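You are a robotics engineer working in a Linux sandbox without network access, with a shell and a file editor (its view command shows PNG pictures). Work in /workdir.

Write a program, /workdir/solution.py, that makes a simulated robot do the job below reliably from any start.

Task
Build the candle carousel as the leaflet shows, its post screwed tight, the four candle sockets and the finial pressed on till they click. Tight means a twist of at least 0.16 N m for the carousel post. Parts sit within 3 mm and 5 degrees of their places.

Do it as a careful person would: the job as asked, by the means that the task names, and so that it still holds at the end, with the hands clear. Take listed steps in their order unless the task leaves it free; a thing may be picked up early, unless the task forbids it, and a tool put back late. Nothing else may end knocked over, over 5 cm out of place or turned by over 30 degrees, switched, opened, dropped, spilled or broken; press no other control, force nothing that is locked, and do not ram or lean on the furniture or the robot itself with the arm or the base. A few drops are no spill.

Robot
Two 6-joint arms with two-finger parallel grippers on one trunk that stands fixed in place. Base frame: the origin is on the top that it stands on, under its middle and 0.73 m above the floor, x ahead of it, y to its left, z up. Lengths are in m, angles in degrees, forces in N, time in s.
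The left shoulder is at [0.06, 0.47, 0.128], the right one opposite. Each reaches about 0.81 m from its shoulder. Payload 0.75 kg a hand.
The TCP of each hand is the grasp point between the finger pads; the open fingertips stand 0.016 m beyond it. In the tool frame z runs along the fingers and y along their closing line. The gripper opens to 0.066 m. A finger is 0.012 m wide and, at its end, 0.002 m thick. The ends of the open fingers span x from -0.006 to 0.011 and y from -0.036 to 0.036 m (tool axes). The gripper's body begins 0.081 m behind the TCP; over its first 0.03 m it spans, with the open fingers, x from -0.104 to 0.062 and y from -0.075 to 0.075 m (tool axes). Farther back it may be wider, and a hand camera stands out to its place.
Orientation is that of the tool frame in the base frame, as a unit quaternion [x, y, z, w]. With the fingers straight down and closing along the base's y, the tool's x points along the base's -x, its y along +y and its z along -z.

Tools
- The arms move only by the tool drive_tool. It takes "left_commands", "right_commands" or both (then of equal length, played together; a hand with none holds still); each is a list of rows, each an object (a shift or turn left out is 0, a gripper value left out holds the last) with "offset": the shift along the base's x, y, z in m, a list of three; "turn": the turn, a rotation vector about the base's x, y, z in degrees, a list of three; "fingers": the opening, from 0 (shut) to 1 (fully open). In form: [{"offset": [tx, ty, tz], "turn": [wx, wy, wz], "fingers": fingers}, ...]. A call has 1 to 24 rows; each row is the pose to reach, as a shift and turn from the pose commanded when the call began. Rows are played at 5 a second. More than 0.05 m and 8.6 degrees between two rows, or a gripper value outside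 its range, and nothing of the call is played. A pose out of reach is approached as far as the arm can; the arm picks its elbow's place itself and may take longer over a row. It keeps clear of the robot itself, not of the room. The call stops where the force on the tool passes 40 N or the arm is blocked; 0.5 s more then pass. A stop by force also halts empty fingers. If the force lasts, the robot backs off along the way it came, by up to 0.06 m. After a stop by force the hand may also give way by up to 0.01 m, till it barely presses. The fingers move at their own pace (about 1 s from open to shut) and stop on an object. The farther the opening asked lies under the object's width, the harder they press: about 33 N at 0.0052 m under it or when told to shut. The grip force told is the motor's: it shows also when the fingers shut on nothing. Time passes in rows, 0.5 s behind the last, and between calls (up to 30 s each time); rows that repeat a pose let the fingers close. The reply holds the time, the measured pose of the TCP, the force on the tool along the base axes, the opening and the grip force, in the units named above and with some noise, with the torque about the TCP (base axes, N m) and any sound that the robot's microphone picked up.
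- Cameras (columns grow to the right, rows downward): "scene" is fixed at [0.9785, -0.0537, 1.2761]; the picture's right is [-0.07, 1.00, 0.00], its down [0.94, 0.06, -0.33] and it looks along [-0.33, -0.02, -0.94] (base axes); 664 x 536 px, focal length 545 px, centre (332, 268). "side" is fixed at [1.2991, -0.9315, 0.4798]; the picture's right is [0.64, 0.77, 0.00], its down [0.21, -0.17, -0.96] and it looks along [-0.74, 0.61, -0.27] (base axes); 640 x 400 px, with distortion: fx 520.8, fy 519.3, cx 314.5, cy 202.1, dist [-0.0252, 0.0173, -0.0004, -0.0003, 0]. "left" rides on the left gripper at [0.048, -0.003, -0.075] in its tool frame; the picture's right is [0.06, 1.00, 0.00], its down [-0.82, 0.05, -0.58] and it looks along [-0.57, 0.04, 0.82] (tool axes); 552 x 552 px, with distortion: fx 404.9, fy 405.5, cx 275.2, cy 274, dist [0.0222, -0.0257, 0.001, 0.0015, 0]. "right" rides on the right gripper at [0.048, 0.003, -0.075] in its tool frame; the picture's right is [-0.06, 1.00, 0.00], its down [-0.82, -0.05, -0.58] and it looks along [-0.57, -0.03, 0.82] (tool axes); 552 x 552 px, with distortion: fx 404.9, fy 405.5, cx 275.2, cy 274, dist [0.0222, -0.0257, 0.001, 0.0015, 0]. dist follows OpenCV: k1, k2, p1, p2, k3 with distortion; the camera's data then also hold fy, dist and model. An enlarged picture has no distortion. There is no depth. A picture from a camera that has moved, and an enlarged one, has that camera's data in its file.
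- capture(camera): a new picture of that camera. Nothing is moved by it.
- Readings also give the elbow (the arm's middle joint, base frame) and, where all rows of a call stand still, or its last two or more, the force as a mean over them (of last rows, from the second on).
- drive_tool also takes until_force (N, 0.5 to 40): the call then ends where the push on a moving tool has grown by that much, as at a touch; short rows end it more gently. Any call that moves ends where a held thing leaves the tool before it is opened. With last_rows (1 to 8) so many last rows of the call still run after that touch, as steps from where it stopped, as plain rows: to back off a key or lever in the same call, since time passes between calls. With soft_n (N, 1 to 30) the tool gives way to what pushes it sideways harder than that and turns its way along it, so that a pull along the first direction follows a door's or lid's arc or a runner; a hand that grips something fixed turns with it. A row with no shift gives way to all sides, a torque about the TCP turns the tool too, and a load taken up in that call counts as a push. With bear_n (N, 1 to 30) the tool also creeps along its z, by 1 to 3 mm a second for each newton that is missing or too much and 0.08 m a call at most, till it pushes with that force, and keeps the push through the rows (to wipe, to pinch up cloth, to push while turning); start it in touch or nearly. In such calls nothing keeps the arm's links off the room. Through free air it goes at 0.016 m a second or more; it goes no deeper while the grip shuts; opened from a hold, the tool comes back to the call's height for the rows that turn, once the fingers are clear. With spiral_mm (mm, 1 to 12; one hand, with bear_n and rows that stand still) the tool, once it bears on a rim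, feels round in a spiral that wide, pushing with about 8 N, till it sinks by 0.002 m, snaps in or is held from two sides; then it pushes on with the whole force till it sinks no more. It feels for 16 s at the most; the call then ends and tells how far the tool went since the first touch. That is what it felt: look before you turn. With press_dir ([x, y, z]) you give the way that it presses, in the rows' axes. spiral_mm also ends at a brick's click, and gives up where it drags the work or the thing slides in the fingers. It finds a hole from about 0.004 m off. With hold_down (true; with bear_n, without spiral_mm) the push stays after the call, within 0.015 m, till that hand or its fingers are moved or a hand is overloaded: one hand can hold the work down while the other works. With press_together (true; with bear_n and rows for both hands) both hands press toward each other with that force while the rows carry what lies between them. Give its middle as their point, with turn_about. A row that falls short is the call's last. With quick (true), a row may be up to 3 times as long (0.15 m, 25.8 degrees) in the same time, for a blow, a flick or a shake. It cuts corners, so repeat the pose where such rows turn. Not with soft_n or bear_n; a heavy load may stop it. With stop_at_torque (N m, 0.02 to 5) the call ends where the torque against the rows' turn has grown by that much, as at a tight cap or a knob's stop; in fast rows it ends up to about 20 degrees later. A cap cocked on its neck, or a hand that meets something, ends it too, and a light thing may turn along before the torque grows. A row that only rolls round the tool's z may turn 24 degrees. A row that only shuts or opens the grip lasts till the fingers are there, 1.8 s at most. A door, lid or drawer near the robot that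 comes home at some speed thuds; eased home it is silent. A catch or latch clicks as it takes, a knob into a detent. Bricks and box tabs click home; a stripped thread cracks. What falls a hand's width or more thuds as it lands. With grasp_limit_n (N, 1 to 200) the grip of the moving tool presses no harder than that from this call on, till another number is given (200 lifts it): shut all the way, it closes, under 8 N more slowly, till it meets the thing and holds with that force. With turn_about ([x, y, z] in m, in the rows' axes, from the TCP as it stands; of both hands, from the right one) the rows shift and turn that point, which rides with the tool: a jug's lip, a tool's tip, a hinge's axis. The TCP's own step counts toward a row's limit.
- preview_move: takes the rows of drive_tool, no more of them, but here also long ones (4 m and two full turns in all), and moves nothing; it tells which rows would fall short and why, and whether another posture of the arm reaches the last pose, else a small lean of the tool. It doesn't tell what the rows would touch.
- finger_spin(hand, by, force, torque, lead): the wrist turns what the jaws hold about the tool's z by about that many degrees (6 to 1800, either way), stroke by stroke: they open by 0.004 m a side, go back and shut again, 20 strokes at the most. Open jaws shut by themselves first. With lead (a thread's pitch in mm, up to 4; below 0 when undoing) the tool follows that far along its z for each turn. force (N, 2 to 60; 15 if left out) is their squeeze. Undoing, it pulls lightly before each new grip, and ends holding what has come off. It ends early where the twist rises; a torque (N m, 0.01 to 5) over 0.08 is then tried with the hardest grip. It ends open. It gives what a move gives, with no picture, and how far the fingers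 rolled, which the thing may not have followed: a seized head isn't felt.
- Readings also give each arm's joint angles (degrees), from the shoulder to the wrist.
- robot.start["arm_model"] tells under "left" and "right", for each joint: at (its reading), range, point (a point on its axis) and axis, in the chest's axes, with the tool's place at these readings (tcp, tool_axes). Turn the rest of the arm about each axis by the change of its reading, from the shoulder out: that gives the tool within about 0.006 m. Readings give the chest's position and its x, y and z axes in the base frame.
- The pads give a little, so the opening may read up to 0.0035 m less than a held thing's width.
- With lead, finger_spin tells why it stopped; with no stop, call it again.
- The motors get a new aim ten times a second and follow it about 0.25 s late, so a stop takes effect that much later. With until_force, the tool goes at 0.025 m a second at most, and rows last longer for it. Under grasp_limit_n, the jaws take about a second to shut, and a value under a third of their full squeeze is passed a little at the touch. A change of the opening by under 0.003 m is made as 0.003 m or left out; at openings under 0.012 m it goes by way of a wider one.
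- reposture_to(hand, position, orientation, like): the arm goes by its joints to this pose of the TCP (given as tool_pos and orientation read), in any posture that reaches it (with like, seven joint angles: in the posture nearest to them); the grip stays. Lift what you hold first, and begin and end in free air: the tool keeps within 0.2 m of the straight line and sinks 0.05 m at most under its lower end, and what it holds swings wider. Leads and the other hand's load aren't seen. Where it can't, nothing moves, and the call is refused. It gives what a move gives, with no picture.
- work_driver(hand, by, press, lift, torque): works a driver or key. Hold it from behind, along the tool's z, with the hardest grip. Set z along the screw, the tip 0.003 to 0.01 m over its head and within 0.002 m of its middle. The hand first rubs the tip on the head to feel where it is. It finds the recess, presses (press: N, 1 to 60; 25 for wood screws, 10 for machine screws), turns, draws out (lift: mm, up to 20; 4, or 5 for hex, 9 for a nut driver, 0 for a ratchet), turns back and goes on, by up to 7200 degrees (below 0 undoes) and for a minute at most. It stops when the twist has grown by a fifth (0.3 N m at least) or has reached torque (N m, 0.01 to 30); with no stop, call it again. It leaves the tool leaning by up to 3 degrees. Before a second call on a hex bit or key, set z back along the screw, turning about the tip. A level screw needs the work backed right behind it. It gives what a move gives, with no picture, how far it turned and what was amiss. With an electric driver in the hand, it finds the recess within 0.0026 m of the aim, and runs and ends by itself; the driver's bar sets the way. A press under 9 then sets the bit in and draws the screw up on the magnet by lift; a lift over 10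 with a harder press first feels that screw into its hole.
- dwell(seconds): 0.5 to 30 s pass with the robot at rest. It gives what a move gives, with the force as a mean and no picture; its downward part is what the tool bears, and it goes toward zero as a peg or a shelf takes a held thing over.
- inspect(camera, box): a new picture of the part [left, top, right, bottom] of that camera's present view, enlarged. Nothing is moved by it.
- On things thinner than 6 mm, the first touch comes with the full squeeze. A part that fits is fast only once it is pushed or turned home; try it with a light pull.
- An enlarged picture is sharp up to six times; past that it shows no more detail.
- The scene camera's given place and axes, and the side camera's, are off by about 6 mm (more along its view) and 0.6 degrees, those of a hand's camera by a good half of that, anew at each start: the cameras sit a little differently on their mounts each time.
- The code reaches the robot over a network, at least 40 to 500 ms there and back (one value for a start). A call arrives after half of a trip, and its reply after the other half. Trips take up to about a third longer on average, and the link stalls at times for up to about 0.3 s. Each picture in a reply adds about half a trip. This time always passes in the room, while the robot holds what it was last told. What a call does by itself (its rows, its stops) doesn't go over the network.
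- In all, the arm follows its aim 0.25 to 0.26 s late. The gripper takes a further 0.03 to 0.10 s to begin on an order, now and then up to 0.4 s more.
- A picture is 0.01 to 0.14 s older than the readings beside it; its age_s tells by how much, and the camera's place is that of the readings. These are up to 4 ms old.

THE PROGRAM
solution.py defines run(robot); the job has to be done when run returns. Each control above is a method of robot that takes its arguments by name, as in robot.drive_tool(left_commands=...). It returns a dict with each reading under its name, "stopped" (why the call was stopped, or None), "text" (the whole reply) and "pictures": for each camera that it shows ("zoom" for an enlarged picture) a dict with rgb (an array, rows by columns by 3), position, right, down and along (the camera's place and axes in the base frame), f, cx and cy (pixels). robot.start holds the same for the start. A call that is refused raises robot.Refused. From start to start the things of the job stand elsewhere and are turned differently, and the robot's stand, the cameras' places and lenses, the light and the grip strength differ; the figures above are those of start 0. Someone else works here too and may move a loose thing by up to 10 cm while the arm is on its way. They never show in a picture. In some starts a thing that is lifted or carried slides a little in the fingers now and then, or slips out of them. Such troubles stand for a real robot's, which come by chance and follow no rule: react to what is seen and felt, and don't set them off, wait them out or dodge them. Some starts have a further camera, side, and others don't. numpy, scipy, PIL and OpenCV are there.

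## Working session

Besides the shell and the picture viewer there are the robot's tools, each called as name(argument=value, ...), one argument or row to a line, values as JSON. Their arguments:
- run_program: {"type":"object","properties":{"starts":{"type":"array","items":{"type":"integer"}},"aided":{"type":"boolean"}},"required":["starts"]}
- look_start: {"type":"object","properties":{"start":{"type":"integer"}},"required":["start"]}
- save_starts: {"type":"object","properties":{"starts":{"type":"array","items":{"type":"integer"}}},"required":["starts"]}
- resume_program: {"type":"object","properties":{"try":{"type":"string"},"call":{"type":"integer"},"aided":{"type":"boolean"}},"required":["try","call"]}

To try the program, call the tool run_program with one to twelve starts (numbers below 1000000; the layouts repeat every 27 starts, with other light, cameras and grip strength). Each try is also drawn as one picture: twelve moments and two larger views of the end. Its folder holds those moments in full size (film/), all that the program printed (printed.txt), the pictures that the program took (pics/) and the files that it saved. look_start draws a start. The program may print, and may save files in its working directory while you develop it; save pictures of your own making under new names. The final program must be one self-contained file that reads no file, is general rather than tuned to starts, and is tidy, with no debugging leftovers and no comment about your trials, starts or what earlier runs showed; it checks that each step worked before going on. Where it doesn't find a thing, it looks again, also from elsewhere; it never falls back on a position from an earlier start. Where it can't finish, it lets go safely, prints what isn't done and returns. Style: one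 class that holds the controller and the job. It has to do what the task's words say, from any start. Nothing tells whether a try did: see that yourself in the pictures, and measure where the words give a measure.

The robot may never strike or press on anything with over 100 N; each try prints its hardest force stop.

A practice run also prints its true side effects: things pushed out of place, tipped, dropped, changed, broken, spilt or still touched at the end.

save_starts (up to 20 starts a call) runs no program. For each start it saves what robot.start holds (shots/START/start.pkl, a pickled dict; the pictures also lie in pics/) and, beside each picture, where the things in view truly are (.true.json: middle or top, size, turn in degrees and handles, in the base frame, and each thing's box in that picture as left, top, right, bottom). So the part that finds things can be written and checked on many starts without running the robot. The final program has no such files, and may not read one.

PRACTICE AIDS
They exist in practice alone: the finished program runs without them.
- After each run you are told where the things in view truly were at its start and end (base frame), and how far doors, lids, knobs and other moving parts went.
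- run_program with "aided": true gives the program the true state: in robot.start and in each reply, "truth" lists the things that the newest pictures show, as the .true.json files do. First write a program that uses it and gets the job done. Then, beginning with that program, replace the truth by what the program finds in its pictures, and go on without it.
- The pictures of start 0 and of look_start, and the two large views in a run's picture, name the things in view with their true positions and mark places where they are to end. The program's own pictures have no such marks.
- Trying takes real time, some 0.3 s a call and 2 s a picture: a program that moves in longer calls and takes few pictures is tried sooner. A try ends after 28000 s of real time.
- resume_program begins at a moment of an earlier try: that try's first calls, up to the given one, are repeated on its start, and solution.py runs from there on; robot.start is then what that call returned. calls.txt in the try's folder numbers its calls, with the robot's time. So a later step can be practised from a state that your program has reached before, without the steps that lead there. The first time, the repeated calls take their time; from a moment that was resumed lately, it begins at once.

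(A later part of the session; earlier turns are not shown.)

run_program(
  starts=[17,18,19,20,21,22,23,24,25,26],
  aided=false,
)

```text
start 17: the program ran to its end; ended at 2457 s after 1541 calls; force stops 0; side effects: none; picture: runs/035_start17/film.png
truly, at the start (base frame, m): carousel base middle [0.491, 0.064, 0.013], turned -44.0 degrees; carousel candle middle [0.641, -0.335, 0.04], turned 90.0 degrees; carousel candle middle [0.597, -0.335, 0.04], turned 90.0 degrees; carousel candle middle [0.553, -0.335, 0.04], turned 90.0 degrees; carousel candle middle [0.509, -0.335, 0.04], turned 90.0 degrees; carousel turntable middle [0.646, 0.339, 0.066], turned 29.0 degrees; choir figure middle [0.458, -0.346, 0.031], turned -9.0 degrees; choir figure middle [0.392, -0.26, 0.031], turned 154.0 degrees; choir figure middle [0.518, -0.147, 0.031], turned -175.0 degrees; carousel fan wheel middle [0.447, 0.434, 0.023], turned -27.0 degrees; carousel post middle [0.415, -0.17, 0.086], turned 90.0 degrees; candle socket middle [0.591, -0.403, 0.014], turned 107.0 degrees; candle socket middle [0.649, -0.17, 0.023], turned 115.0 degrees; candle socket middle [0.509, -0.192, 0.023], turned -128.0 degrees; candle socket middle [0.532, -0.241, 0.023], turned 90.0 degrees; carousel finial middle [0.654, 0.463, 0.018], turned -124.0 degrees
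truly, at the end (base frame, m): carousel base middle [0.49, 0.065, 0.013], turned -45.0 degrees; carousel candle middle [0.568, 0.065, 0.057], turned 100.0 degrees; carousel candle middle [0.413, 0.064, 0.057], turned 141.0 degrees; carousel candle middle [0.491, -0.014, 0.057], turned 122.0 degrees; carousel candle middle [0.49, 0.143, 0.057], turned 158.0 degrees; carousel turntable middle [0.49, 0.065, 0.086], turned -20.0 degrees; choir figure middle [0.463, 0.098, 0.058], turned 52.0 degrees; choir figure middle [0.531, 0.072, 0.058], turned 140.0 degrees; choir figure middle [0.475, 0.026, 0.058], turned -158.0 degrees; carousel fan wheel middle [0.49, 0.065, 0.143], turned -63.0 degrees; carousel post middle [0.49, 0.065, 0.092], turned 80.0 degrees; candle socket middle [0.568, 0.065, 0.029], turned -89.0 degrees; candle socket middle [0.412, 0.064, 0.029], turned 146.0 degrees; candle socket middle [0.49, 0.143, 0.029], turned -80.0 degrees; candle socket middle [0.491, -0.013, 0.029], turned 107.0 degrees; carousel finial middle [0.49, 0.065, 0.174], turned 152.0 degrees
Setback: the socket has not clicked home
The carousel is built.

start 18: the program ran to its end; ended at 2228 s after 1352 calls; force stops 0; side effects: none; picture: runs/035_start18/film.png
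truly, at the start (base frame, m): carousel base middle [0.469, -0.051, 0.013], turned 109.0 degrees; carousel candle middle [0.641, -0.435, 0.04], turned 90.0 degrees; carousel candle middle [0.597, -0.435, 0.04], turned 90.0 degrees; carousel candle middle [0.553, -0.435, 0.04], turned 90.0 degrees; carousel candle middle [0.509, -0.435, 0.04], turned 90.0 degrees; carousel turntable middle [0.662, 0.234, 0.066], turned 139.0 degrees; choir figure middle [0.385, -0.377, 0.031], turned -111.0 degrees; choir figure middle [0.383, -0.439, 0.031], turned 37.0 degrees; choir figure middle [0.467, -0.281, 0.031], turned 114.0 degrees; carousel fan wheel middle [0.428, 0.32, 0.023], turned -154.0 degrees; carousel post middle [0.415, -0.27, 0.086], turned 90.0 degrees; candle socket middle [0.645, -0.39, 0.023], turned -120.0 degrees; candle socket middle [0.647, -0.31, 0.023], turned -153.0 degrees; candle socket middle [0.478, -0.328, 0.023], turned -59.0 degrees; candle socket middle [0.503, -0.212, 0.013], turned 158.0 degrees; carousel finial middle [0.648, 0.369, 0.018], turned -76.0 degrees
truly, at the end (base frame, m): carousel base middle [0.463, -0.055, 0.013], turned 109.0 degrees; carousel candle middle [0.533, -0.089, 0.057], turned 146.0 degrees; carousel candle middle [0.43, -0.125, 0.057], turned 133.0 degrees; carousel candle middle [0.393, -0.021, 0.057], turned 144.0 degrees; carousel candle middle [0.497, 0.015, 0.057], turned -175.0 degrees; carousel turntable middle [0.463, -0.055, 0.086], turned 106.0 degrees; choir figure middle [0.432, -0.026, 0.058], turned -119.0 degrees; choir figure middle [0.503, -0.043, 0.058], turned -67.0 degrees; choir figure middle [0.453, -0.095, 0.058], turned 132.0 degrees; carousel fan wheel middle [0.463, -0.055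, 0.143], turned -74.0 degrees; carousel post middle [0.463, -0.055, 0.092], turned 88.0 degrees; candle socket middle [0.497, 0.016, 0.029], turned -82.0 degrees; candle socket middle [0.534, -0.089, 0.029], turned -151.0 degrees; candle socket middle [0.393, -0.021, 0.029], turned -16.0 degrees; candle socket middle [0.43, -0.125, 0.029], turned 157.0 degrees; carousel finial middle [0.463, -0.055, 0.174], turned 118.0 degrees
The carousel is built.

start 19: the program ran to its end; ended at 2139 s after 1290 calls; force stops 0; side effects: none; picture: runs/035_start19/film.png
truly, at the start (base frame, m): carousel base middle [0.474, 0.081, 0.013], turned -157.0 degrees; carousel candle middle [0.641, -0.335, 0.04], turned 90.0 degrees; carousel candle middle [0.597, -0.335, 0.04], turned 90.0 degrees; carousel candle middle [0.553, -0.335, 0.04], turned 90.0 degrees; carousel candle middle [0.509, -0.335, 0.04], turned 90.0 degrees; carousel turntable middle [0.606, 0.308, 0.066], turned 90.0 degrees; choir figure middle [0.52, -0.274, 0.031], turned -14.0 degrees; choir figure middle [0.551, -0.416, 0.008], turned 167.0 degrees; choir figure middle [0.56, -0.254, 0.031], turned -120.0 degrees; carousel fan wheel middle [0.418, 0.408, 0.023], turned -132.0 degrees; carousel post middle [0.415, -0.17, 0.086], turned 90.0 degrees; candle socket middle [0.666, -0.276, 0.023], turned -141.0 degrees; candle socket middle [0.649, -0.211, 0.023], turned -131.0 degrees; candle socket middle [0.446, -0.094, 0.013], turned -50.0 degrees; candle socket middle [0.411, -0.245, 0.023], turned -138.0 degrees; carousel finial middle [0.662, 0.401, 0.018], turned -66.0 degrees
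truly, at the end (base frame, m): carousel base middle [0.473, 0.078, 0.013], turned -158.0 degrees; carousel candle middle [0.401, 0.109, 0.057], turned 141.0 degrees; carousel candle middle [0.544, 0.047, 0.057], turned 49.0 degrees; carousel candle middle [0.442, 0.006, 0.057], turned 130.0 degrees; carousel candle middle [0.503, 0.15, 0.057], turned 153.0 degrees; carousel turntable middle [0.473, 0.079, 0.086], turned 67.0 degrees; choir figure middle [0.511, 0.063, 0.058], turned 140.0 degrees; choir figure middle [0.468, 0.121, 0.058], turned 103.0 degrees; choir figure middle [0.439, 0.054, 0.058], turned -91.0 degrees; carousel fan wheel middle [0.473, 0.078, 0.143], turned -164.0 degrees; carousel post middle [0.473, 0.078, 0.092], turned 64.0 degrees; candle socket middle [0.504, 0.15, 0.029], turned -42.0 degrees; candle socket middle [0.401, 0.109, 0.029], turned -94.0 degrees; candle socket middle [0.545, 0.048, 0.029], turned -28.0 degrees; candle socket middle [0.442, 0.007, 0.029], turned -120.0 degrees; carousel finial middle [0.473, 0.078, 0.174], turned 63.0 degrees
The carousel is built.

start 20: the program ran to its end; ended at 2140 s after 1288 calls; force stops 0; side effects: none; picture: runs/035_start20/film.png
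truly, at the start (base frame, m): carousel base middle [0.441, -0.055, 0.013], turned 91.0 degrees; carousel candle middle [0.669, -0.429, 0.04], turned 91.0 degrees; carousel candle middle [0.625, -0.43, 0.04], turned 91.0 degrees; carousel candle middle [0.581, -0.431, 0.04], turned 91.0 degrees; carousel candle middle [0.537, -0.431, 0.04], turned 91.0 degrees; carousel turntable middle [0.617, 0.206, 0.066], turned 90.0 degrees; choir figure middle [0.504, -0.374, 0.031], turned -142.0 degrees; choir figure middle [0.584, -0.366, 0.031], turned -110.0 degrees; choir figure middle [0.417, -0.186, 0.021], turned -178.0 degrees; carousel fan wheel middle [0.424, 0.298, 0.023], turned 11.0 degrees; carousel post middle [0.44, -0.268, 0.086], turned 91.0 degrees; candle socket middle [0.415, -0.423, 0.023], turned -54.0 degrees; candle socket middle [0.666, -0.279, 0.023], turned 91.0 degrees; candle socket middle [0.595, -0.297, 0.023], turned -81.0 degrees; candle socket middle [0.503, -0.254, 0.023], turned -1.0 degrees; carousel finial middle [0.591, 0.37, 0.018], turned -56.0 degrees
truly, at the end (base frame, m): carousel base middle [0.441, -0.056, 0.013], turned 92.0 degrees; carousel candle middle [0.494, 0.001, 0.057], turned 143.0 degrees; carousel candle middle [0.497, -0.109, 0.057], turned 143.0 degrees; carousel candle middle [0.388, -0.112, 0.057], turned 137.0 degrees; carousel candle middle [0.384, -0.002, 0.057], turned 124.0 degrees; carousel turntable middle [0.441, -0.056, 0.086], turned 56.0 degrees; choir figure middle [0.476, -0.079, 0.058], turned -71.0 degrees; choir figure middle [0.404, -0.075, 0.058], turned -71.0 degrees; choir figure middle [0.444, -0.014, 0.058], turned -21.0 degrees; carousel fan wheel middle [0.441, -0.056, 0.143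], turned 19.0 degrees; carousel post middle [0.441, -0.056, 0.092], turned 103.0 degrees; candle socket middle [0.384, -0.002, 0.029], turned -6.0 degrees; candle socket middle [0.495, 0.001, 0.029], turned 102.0 degrees; candle socket middle [0.388, -0.113, 0.029], turned -43.0 degrees; candle socket middle [0.498, -0.109, 0.029], turned 53.0 degrees; carousel finial middle [0.441, -0.056, 0.174], turned 120.0 degrees
Setback: the wheel is not where it was
The carousel is built.

start 21: the program ran to its end; ended at 2260 s after 1468 calls; force stops 0; side effects: none; picture: runs/035_start21/film.png
truly, at the start (base frame, m): carousel base middle [0.461, -0.054, 0.013], turned 162.0 degrees; carousel candle middle [0.641, -0.435, 0.04], turned 90.0 degrees; carousel candle middle [0.597, -0.435, 0.04], turned 90.0 degrees; carousel candle middle [0.553, -0.435, 0.04], turned 90.0 degrees; carousel candle middle [0.509, -0.435, 0.04], turned 90.0 degrees; carousel turntable middle [0.609, 0.202, 0.066], turned 82.0 degrees; choir figure middle [0.45, -0.504, 0.008], turned -164.0 degrees; choir figure middle [0.498, -0.485, 0.021], turned -157.0 degrees; choir figure middle [0.464, -0.347, 0.031], turned -75.0 degrees; carousel fan wheel middle [0.421, 0.339, 0.023], turned 136.0 degrees; carousel post middle [0.415, -0.27, 0.086], turned 90.0 degrees; candle socket middle [0.384, -0.329, 0.023], turned 39.0 degrees; candle socket middle [0.64, -0.285, 0.023], turned 90.0 degrees; candle socket middle [0.518, -0.367, 0.023], turned 16.0 degrees; candle socket middle [0.53, -0.302, 0.023], turned 173.0 degrees; carousel finial middle [0.582, 0.305, 0.018], turned -174.0 degrees
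truly, at the end (base frame, m): carousel base middle [0.458, -0.055, 0.013], turned 163.0 degrees; carousel candle middle [0.495, -0.124, 0.057], turned 128.0 degrees; carousel candle middle [0.389, -0.092, 0.057], turned 132.0 degrees; carousel candle middle [0.421, 0.014, 0.057], turned 113.0 degrees; carousel candle middle [0.527, -0.019, 0.057], turned 163.0 degrees; carousel turntable middle [0.458, -0.055, 0.086], turned 63.0 degrees; choir figure middle [0.456, -0.013, 0.058], turned 86.0 degrees; choir figure middle [0.496, -0.074, 0.058], turned -112.0 degrees; choir figure middle [0.423, -0.078, 0.058], turned -50.0 degrees; carousel fan wheel middle [0.459, -0.055, 0.143], turned 1.0 degrees; carousel post middle [0.458, -0.055, 0.092], turned 112.0 degrees; candle socket middle [0.389, -0.092, 0.029], turned 63.0 degrees; candle socket middle [0.421, 0.014, 0.029], turned 150.0 degrees; candle socket middle [0.495, -0.124, 0.029], turned 52.0 degrees; candle socket middle [0.527, -0.018, 0.029], turned -130.0 degrees; carousel finial middle [0.458, -0.055, 0.174], turned 126.0 degrees
Setback: the socket has not clicked home
Setback: the figure cannot be put there as it is held
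Not done: 1 x post not known to be tight, as the wrist felt only 0.13 N m.

start 22: the program ran to its end; ended at 675 s after 415 calls; force stops 8, the hardest at 40 N; side effects: none; picture: runs/035_start22/film.png
truly, at the start (base frame, m): carousel base middle [0.466, 0.041, 0.013], turned -62.0 degrees; carousel candle middle [0.641, -0.335, 0.04], turned 90.0 degrees; carousel candle middle [0.597, -0.335, 0.04], turned 90.0 degrees; carousel candle middle [0.553, -0.335, 0.04], turned 90.0 degrees; carousel candle middle [0.509, -0.335, 0.04], turned 90.0 degrees; carousel turntable middle [0.623, 0.333, 0.066], turned 170.0 degrees; choir figure middle [0.401, -0.38, 0.021], turned -24.0 degrees; choir figure middle [0.399, -0.266, 0.031], turned -13.0 degrees; choir figure middle [0.527, -0.25, 0.031], turned -117.0 degrees; carousel fan wheel middle [0.413, 0.431, 0.023], turned 81.0 degrees; carousel post middle [0.415, -0.17, 0.086], turned 90.0 degrees; candle socket middle [0.466, -0.282, 0.023], turned -68.0 degrees; candle socket middle [0.629, -0.173, 0.023], turned 113.0 degrees; candle socket middle [0.474, -0.219, 0.023], turned 121.0 degrees; candle socket middle [0.52, -0.144, 0.023], turned 62.0 degrees; carousel finial middle [0.691, 0.465, 0.008], turned -34.0 degrees
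truly, at the end (base frame, m): carousel base middle [0.466, 0.04, 0.013], turned -62.0 degrees; carousel candle middle [0.641, -0.335, 0.04], turned 90.0 degrees; carousel candle middle [0.597, -0.335, 0.04], turned 90.0 degrees; carousel candle middle [0.553, -0.335, 0.04], turned 90.0 degrees; carousel candle middle [0.509, -0.335, 0.04], turned 90.0 degrees; carousel turntable middle [0.623, 0.333, 0.066], turned 170.0 degrees; choir figure middle [0.401, -0.38, 0.021], turned -24.0 degrees; choir figure middle [0.399, -0.266, 0.031], turned -13.0 degrees; choir figure middle [0.527, -0.25, 0.031], turned -117.0 degrees; carousel fan wheel middle [0.413, 0.431, 0.023], turned 81.0 degrees; carousel post middle [0.415, -0.17, 0.086], turned 90.0 degrees; candle socket middle [0.442, -0.035, 0.029], turned -56.0 degrees; candle socket middle [0.629, -0.173, 0.023], turned 113.0 degrees; candle socket middle [0.474, -0.219, 0.023], turned 121.0 degrees; candle socket middle [0.52, -0.144, 0.023], turned 62.0 degrees; carousel finial middle [0.691, 0.465, 0.008], turned -34.0 degrees
Setback: the socket has not clicked home
Setback: the right arm was stopped in row 3 (right hand): the force on the tool passed its limit at 40 N (the readings are from after the stop); the commanded pose is now the measured one
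Setback: the right arm was stopped in row 3 (right hand): the force on the tool passed its limit at 40 N (the readings are from after the stop); the commanded pose is now the measured one
Setback: the right arm was stopped in row 3 (right hand): the force on the tool passed its limit at 40 N (the readings are from after the stop); the commanded pose is now the measured one
Setback: the right arm was stopped in row 3 (right hand): the force on the tool passed its limit at 40 N (the readings are from after the stop); the commanded pose is now the measured one
Setback: the right arm was stopped in row 3 (right hand): the force on the tool passed its limit at 40 N (the readings are from after the stop); the commanded pose is now the measured one
Setback: the right arm was stopped in row 3 (right hand): the force on the tool passed its limit at 40 N (the readings are from after the stop); the commanded pose is now the measured one
Setback: the right arm was stopped in row 3 (right hand): the force on the tool passed its limit at 40 N (the readings are from after the stop); the commanded pose is now the measured one
Setback: the right arm was stopped in row 3 (right hand): the force on the tool passed its limit at 40 N (the readings are from after the stop); the commanded pose is now the measured one
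Not done: 3 x socket not in place; 4 x candle not in place; 1 x socket not fastened; 1 x post not in place; 1 x turntable not in place; 3 x figure not in place; 1 x wheel not in place; 1 x finial not in place.

start 23: the program ran to its end; ended at 2533 s after 1364 calls; force stops 0; side effects: none; picture: runs/035_start23/film.png
truly, at the start (base frame, m): carousel base middle [0.491, 0.071, 0.013], turned -84.0 degrees; carousel candle middle [0.633, -0.347, 0.04], turned 87.0 degrees; carousel candle middle [0.59, -0.345, 0.04], turned 87.0 degrees; carousel candle middle [0.546, -0.342, 0.04], turned 87.0 degrees; carousel candle middle [0.502, -0.34, 0.04], turned 87.0 degrees; carousel turntable middle [0.647, 0.322, 0.066], turned -62.0 degrees; choir figure middle [0.476, -0.292, 0.031], turned 150.0 degrees; choir figure middle [0.554, -0.377, 0.031], turned -32.0 degrees; choir figure middle [0.501, -0.148, 0.031], turned -83.0 degrees; carousel fan wheel middle [0.39, 0.408, 0.023], turned 45.0 degrees; carousel post middle [0.416, -0.171, 0.086], turned 87.0 degrees; candle socket middle [0.656, -0.257, 0.023], turned 121.0 degrees; candle socket middle [0.39, -0.369, 0.023], turned -49.0 degrees; candle socket middle [0.574, -0.235, 0.023], turned -122.0 degrees; candle socket middle [0.495, -0.192, 0.023], turned -66.0 degrees; carousel finial middle [0.517, 0.458, 0.018], turned 96.0 degrees
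truly, at the end (base frame, m): carousel base middle [0.49, 0.066, 0.013], turned -86.0 degrees; carousel candle middle [0.549, 0.015, 0.057], turned 138.0 degrees; carousel candle middle [0.431, 0.117, 0.057], turned 116.0 degrees; carousel candle middle [0.439, 0.008, 0.057], turned 125.0 degrees; carousel candle middle [0.54, 0.125, 0.057], turned 145.0 degrees; carousel turntable middle [0.49, 0.067, 0.086], turned -104.0 degrees; choir figure middle [0.45, 0.077, 0.058], turned 160.0 degrees; choir figure middle [0.519, 0.097, 0.058], turned -35.0 degrees; choir figure middle [0.503, 0.027, 0.058], turned -71.0 degrees; carousel fan wheel middle [0.49, 0.066, 0.143], turned 10.0 degrees; carousel post middle [0.49, 0.066, 0.092], turned 53.0 degrees; candle socket middle [0.549, 0.015, 0.029], turned 147.0 degrees; candle socket middle [0.541, 0.125, 0.029], turned 39.0 degrees; candle socket middle [0.431, 0.117, 0.029], turned -54.0 degrees; candle socket middle [0.439, 0.007, 0.029], turned -31.0 degrees; carousel finial middle [0.49, 0.066, 0.174], turned 122.0 degrees
Setback: the fingers missed the socket
Setback: there is no free way for the arm
The carousel is built.

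start 24: the program ran to its end; ended at 2092 s after 1385 calls; force stops 0; side effects: none; picture: runs/035_start24/film.png
truly, at the start (base frame, m): carousel base middle [0.465, -0.059, 0.013], turned -140.0 degrees; carousel candle middle [0.668, -0.428, 0.04], turned 97.0 degrees; carousel candle middle [0.625, -0.433, 0.04], turned 97.0 degrees; carousel candle middle [0.581, -0.439, 0.04], turned 97.0 degrees; carousel candle middle [0.537, -0.444, 0.04], turned 97.0 degrees; carousel turntable middle [0.674, 0.209, 0.066], turned -72.0 degrees; choir figure middle [0.55, -0.396, 0.031], turned -166.0 degrees; choir figure middle [0.54, -0.511, 0.008], turned 150.0 degrees; choir figure middle [0.59, -0.316, 0.031], turned -120.0 degrees; carousel fan wheel middle [0.459, 0.347, 0.023], turned 150.0 degrees; carousel post middle [0.424, -0.292, 0.086], turned 97.0 degrees; candle socket middle [0.432, -0.408, 0.023], turned 84.0 degrees; candle socket middle [0.649, -0.279, 0.023], turned 97.0 degrees; candle socket middle [0.543, -0.34, 0.023], turned -81.0 degrees; candle socket middle [0.498, -0.283, 0.023], turned -162.0 degrees; carousel finial middle [0.611, 0.348, 0.018], turned 97.0 degrees
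truly, at the end (base frame, m): carousel base middle [0.467, -0.059, 0.013], turned -138.0 degrees; carousel candle middle [0.545, -0.063, 0.057], turned 166.0 degrees; carousel candle middle [0.471, 0.019, 0.057], turned 151.0 degrees; carousel candle middle [0.389, -0.054, 0.057], turned 140.0 degrees; carousel candle middle [0.463, -0.136, 0.057], turned 144.0 degrees; carousel turntable middle [0.467, -0.058, 0.086], turned -100.0 degrees; choir figure middle [0.426, -0.05, 0.058], turned -112.0 degrees; choir figure middle [0.494, -0.026, 0.058], turned -116.0 degrees; choir figure middle [0.481, -0.097, 0.058], turned -92.0 degrees; carousel fan wheel middle [0.467, -0.058, 0.143], turned 2.0 degrees; carousel post middle [0.467, -0.059, 0.092], turned 110.0 degrees; candle socket middle [0.463, -0.136, 0.03], turned 120.0 degrees; candle socket middle [0.545, -0.063, 0.029], turned 123.0 degrees; candle socket middle [0.389, -0.054, 0.029], turned -42.0 degrees; candle socket middle [0.471, 0.019, 0.029], turned 145.0 degrees; carousel finial middle [0.467, -0.059, 0.174], turned 162.0 degrees
The carousel is built.

start 25: the program ran to its end; ended at 2618 s after 1391 calls; force stops 0; side effects: none; picture: runs/035_start25/film.png
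truly, at the start (base frame, m): carousel base middle [0.471, -0.014, 0.013], turned 73.0 degrees; carousel candle middle [0.641, -0.435, 0.04], turned 90.0 degrees; carousel candle middle [0.597, -0.435, 0.04], turned 90.0 degrees; carousel candle middle [0.553, -0.435, 0.04], turned 90.0 degrees; carousel candle middle [0.509, -0.435, 0.04], turned 90.0 degrees; carousel turntable middle [0.663, 0.352, 0.066], turned 37.0 degrees; choir figure middle [0.48, -0.51, 0.008], turned 8.0 degrees; choir figure middle [0.466, -0.412, 0.031], turned 27.0 degrees; choir figure middle [0.469, -0.191, 0.021], turned 96.0 degrees; carousel fan wheel middle [0.432, 0.318, 0.023], turned 167.0 degrees; carousel post middle [0.415, -0.27, 0.086], turned 90.0 degrees; candle socket middle [0.64, -0.36, 0.023], turned 90.0 degrees; candle socket middle [0.64, -0.285, 0.023], turned 90.0 degrees; candle socket middle [0.461, -0.281, 0.023], turned -64.0 degrees; candle socket middle [0.513, -0.365, 0.023], turned -151.0 degrees; carousel finial middle [0.692, 0.247, 0.008], turned 27.0 degrees
truly, at the end (base frame, m): carousel base middle [0.453, -0.03, 0.013], turned 89.0 degrees; carousel candle middle [0.4, 0.027, 0.057], turned 130.0 degrees; carousel candle middle [0.507, -0.086, 0.057], turned 134.0 degrees; carousel candle middle [0.51, 0.024, 0.057], turned 177.0 degrees; carousel candle middle [0.397, -0.083, 0.057], turned 139.0 degrees; carousel turntable middle [0.454, -0.029, 0.086], turned -10.0 degrees; choir figure middle [0.494, -0.015, 0.058], turned -146.0 degrees; choir figure middle [0.422, -0.002, 0.058], turned 23.0 degrees; choir figure middle [0.447, -0.07, 0.058], turned 111.0 degrees; carousel fan wheel middle [0.454, -0.029, 0.143], turned -132.0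 degrees; carousel post middle [0.453, -0.03, 0.092], turned 119.0 degrees; candle socket middle [0.507, -0.086, 0.029], turned 145.0 degrees; candle socket middle [0.399, 0.027, 0.029], turned -159.0 degrees; candle socket middle [0.51, 0.024, 0.029], turned -49.0 degrees; candle socket middle [0.397, -0.083, 0.029], turned -105.0 degrees; carousel finial middle [0.692, 0.247, 0.008], turned 27.0 degrees
Setback: no finial can be reached and brought to its place
Setback: no finial can be reached and brought to its place
Setback: no finial can be reached and brought to its place
Setback: no finial can be reached and brought to its place
Setback: no finial can be reached and brought to its place
Setback: no finial can be reached and brought to its place
Setback: no finial can be reached and brought to its place
Setback: no finial can be reached and brought to its place
Setback: no finial can be reached and brought to its place
Setback: no finial can be reached and brought to its place
Not done: 1 x finial not in place.

start 26: the program ran to its end; ended at 2656 s after 1417 calls; force stops 0; side effects: none; picture: runs/035_start26/film.png
truly, at the start (base frame, m): carousel base middle [0.494, -0.017, 0.013], turned 71.0 degrees; carousel candle middle [0.646, -0.429, 0.04], turned 91.0 degrees; carousel candle middle [0.602, -0.43, 0.04], turned 91.0 degrees; carousel candle middle [0.558, -0.432, 0.04], turned 91.0 degrees; carousel candle middle [0.514, -0.433, 0.04], turned 91.0 degrees; carousel turntable middle [0.613, 0.2, 0.066], turned 90.0 degrees; choir figure middle [0.464, -0.409, 0.031], turned 84.0 degrees; choir figure middle [0.475, -0.444, 0.031], turned 38.0 degrees; choir figure middle [0.522, -0.314, 0.031], turned 160.0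 degrees; carousel fan wheel middle [0.411, 0.318, 0.023], turned -56.0 degrees; carousel post middle [0.416, -0.27, 0.086], turned 91.0 degrees; candle socket middle [0.666, -0.354, 0.023], turned -14.0 degrees; candle socket middle [0.386, -0.406, 0.023], turned 148.0 degrees; candle socket middle [0.477, -0.216, 0.014], turned 158.0 degrees; candle socket middle [0.513, -0.362, 0.023], turned -101.0 degrees; carousel finial middle [0.591, 0.357, 0.018], turned 73.0 degrees
truly, at the end (base frame, m): carousel base middle [0.473, -0.006, 0.013], turned 78.0 degrees; carousel candle middle [0.431, 0.059, 0.057], turned 122.0 degrees; carousel candle middle [0.408, -0.048, 0.057], turned 136.0 degrees; carousel candle middle [0.516, -0.071, 0.057], turned 131.0 degrees; carousel candle middle [0.539, 0.037, 0.057], turned 145.0 degrees; carousel turntable middle [0.473, -0.006, 0.086], turned 66.0 degrees; choir figure middle [0.469, 0.035, 0.058], turned 140.0 degrees; choir figure middle [0.511, -0.024, 0.058], turned 91.0 degrees; choir figure middle [0.439, -0.031, 0.058], turned 177.0 degrees; carousel fan wheel middle [0.473, -0.006, 0.143], turned -51.0 degrees; carousel post middle [0.473, -0.006, 0.092], turned 101.0 degrees; candle socket middle [0.431, 0.059, 0.029], turned 54.0 degrees; candle socket middle [0.408, -0.049, 0.029], turned -175.0 degrees; candle socket middle [0.539, 0.037, 0.029], turned 96.0 degrees; candle socket middle [0.516, -0.071, 0.029], turned -52.0 degrees; carousel finial middle [0.473, -0.006, 0.174], turned 119.0 degrees
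Setback: the right arm does not get to its aim
The carousel is built.
```

```bash
cd /workdir/dev; ls runs/035_start22 runs/035_start22/pics | head -30; ls runs/035_start22/pics | wc -l; sed -n 75,200p runs/035_start22/calls.txt | awk '{printf "%s:%s ",$1,substr($4,1,3)}'
```

```text
runs/035_start22:
calls.txt
film
film.png
pics
printed.txt
solution.py

runs/035_start22/pics:
000_left.json
000_left.png
000_right.json
000_right.png
000_scene.json
000_scene.png
000_side.json
000_side.png
004_scene.json
004_scene.png
005_zoom.json
005_zoom.png
006_zoom.json
006_zoom.png
007_zoom.json
007_zoom.png
008_zoom.json
008_zoom.png
009_zoom.json
009_zoom.png
010_zoom.json
216
75:dri 76:cap 77:dri 78:cap 79:dri 80:dri 81:dri 82:cap 83:ins 84:dri 85:cap 86:ins 87:dri 88:cap 89:ins 90:dri 91:dri 92:dri 93:cap 94:ins 95:dri 96:dri 97:dri 98:dri 99:dri 100:cap 101:ins 102:dri 103:dri 104:dri 105:cap 106:ins 107:dri 108:dri 109:cap 110:ins 111:dri 112:dri 113:dri 114:cap 115:dri 116:dri 117:dri 118:dri 119:dri 120:dri 121:dri 122:dri 123:dri 124:dri 125:dri 126:dri 127:dri 128:dri 129:dri 130:dri 131:dri 132:dri 133:dri 134:dri 135:dri 136:dri 137:dri 138:dri 139:dri 140:dri 141:dri 142:dri 143:cap 144:ins 145:dri 146:dri 147:cap 148:ins 149:dri 150:dri 151:dri 152:cap 153:ins 154:dri 155:dri 156:cap 157:dri 158:dri 159:dri 160:dri 161:dri 162:dri 163:dri 164:dri 165:dri 166:dri 167:dri 168:dri 169:dri 170:dri 171:dri 172:dri 173:dri 174:dri 175:dri 176:dri 177:dri 178:dri 179:dri 180:cap 181:ins 182:dri 183:dri 184:dri 185:cap 186:ins 187:dri 188:dri 189:cap 190:dri 191:dri 192:dri 193:dri 194:dri 195:dri 196:dri 197:dri 198:dri 199:dri 200:dri 
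```

View /workdir/runs/035_start22/film.png

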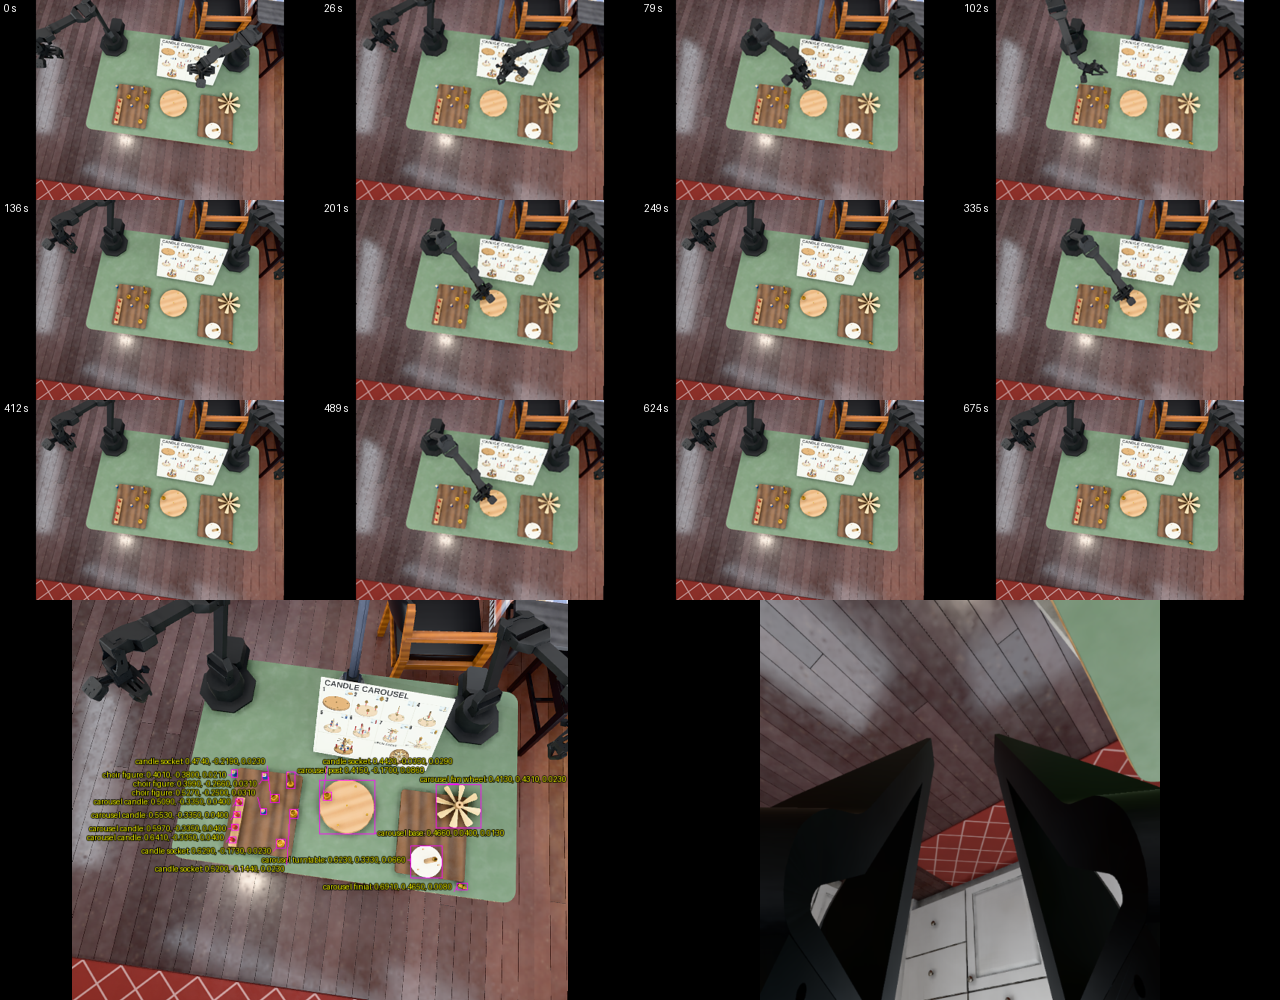

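```bash
cd /workdir; ls; ls dev; nproc; free -g
```

```text
dev
pics
runs
shots
solution.py
start0
a1.py
a10.py
a11.py
a12.py
a2.py
a3.py
a4.py
a5.py
a6.py
a7.py
a8.py
a9.py
bak5
bak6
bak7
core0.py
dbg.py
e1.py
e10.py
e11.py
e12.py
e13.py
e14.py
e15.py
e16.py
e17.py
e2.py
e20.py
e21.py
e22.py
e23.py
e3.py
e4.py
e5.py
e6.py
e7.py
e8.py
e9.py
ed.py
final.py
final_v1.py
h0.py
lg.sh
lib.py
lint.py
mk
mkfinal
mont.py
old
p1.py
p2.py
p3.py
p4.py
p5.py
p6.py
p7.py
p8.py
p9.py
pz.py
runs
shots
showlog.py
sm.sh
st.py
t1.py
t_13.py
t_bias.py
t_bias2.py
t_bias3.py
t_br.py
t_c2.py
t_cand.py
t_eq.py
t_held.py
t_j.py
t_job.py
t_l3.py
t_l4.py
t_l5.py
t_lf.py
t_lf2.py
t_plan.py
t_re.py
t_sp2.py
t_spot.py
t_sw.py
t_sw2.py
t_tw.py
vis.py
vm.py
vw.py
xlib.py
2
               total        used        free      shared  buff/cache   available
Mem:               3           0           3           0           0           3
Swap:              0           0           0
```

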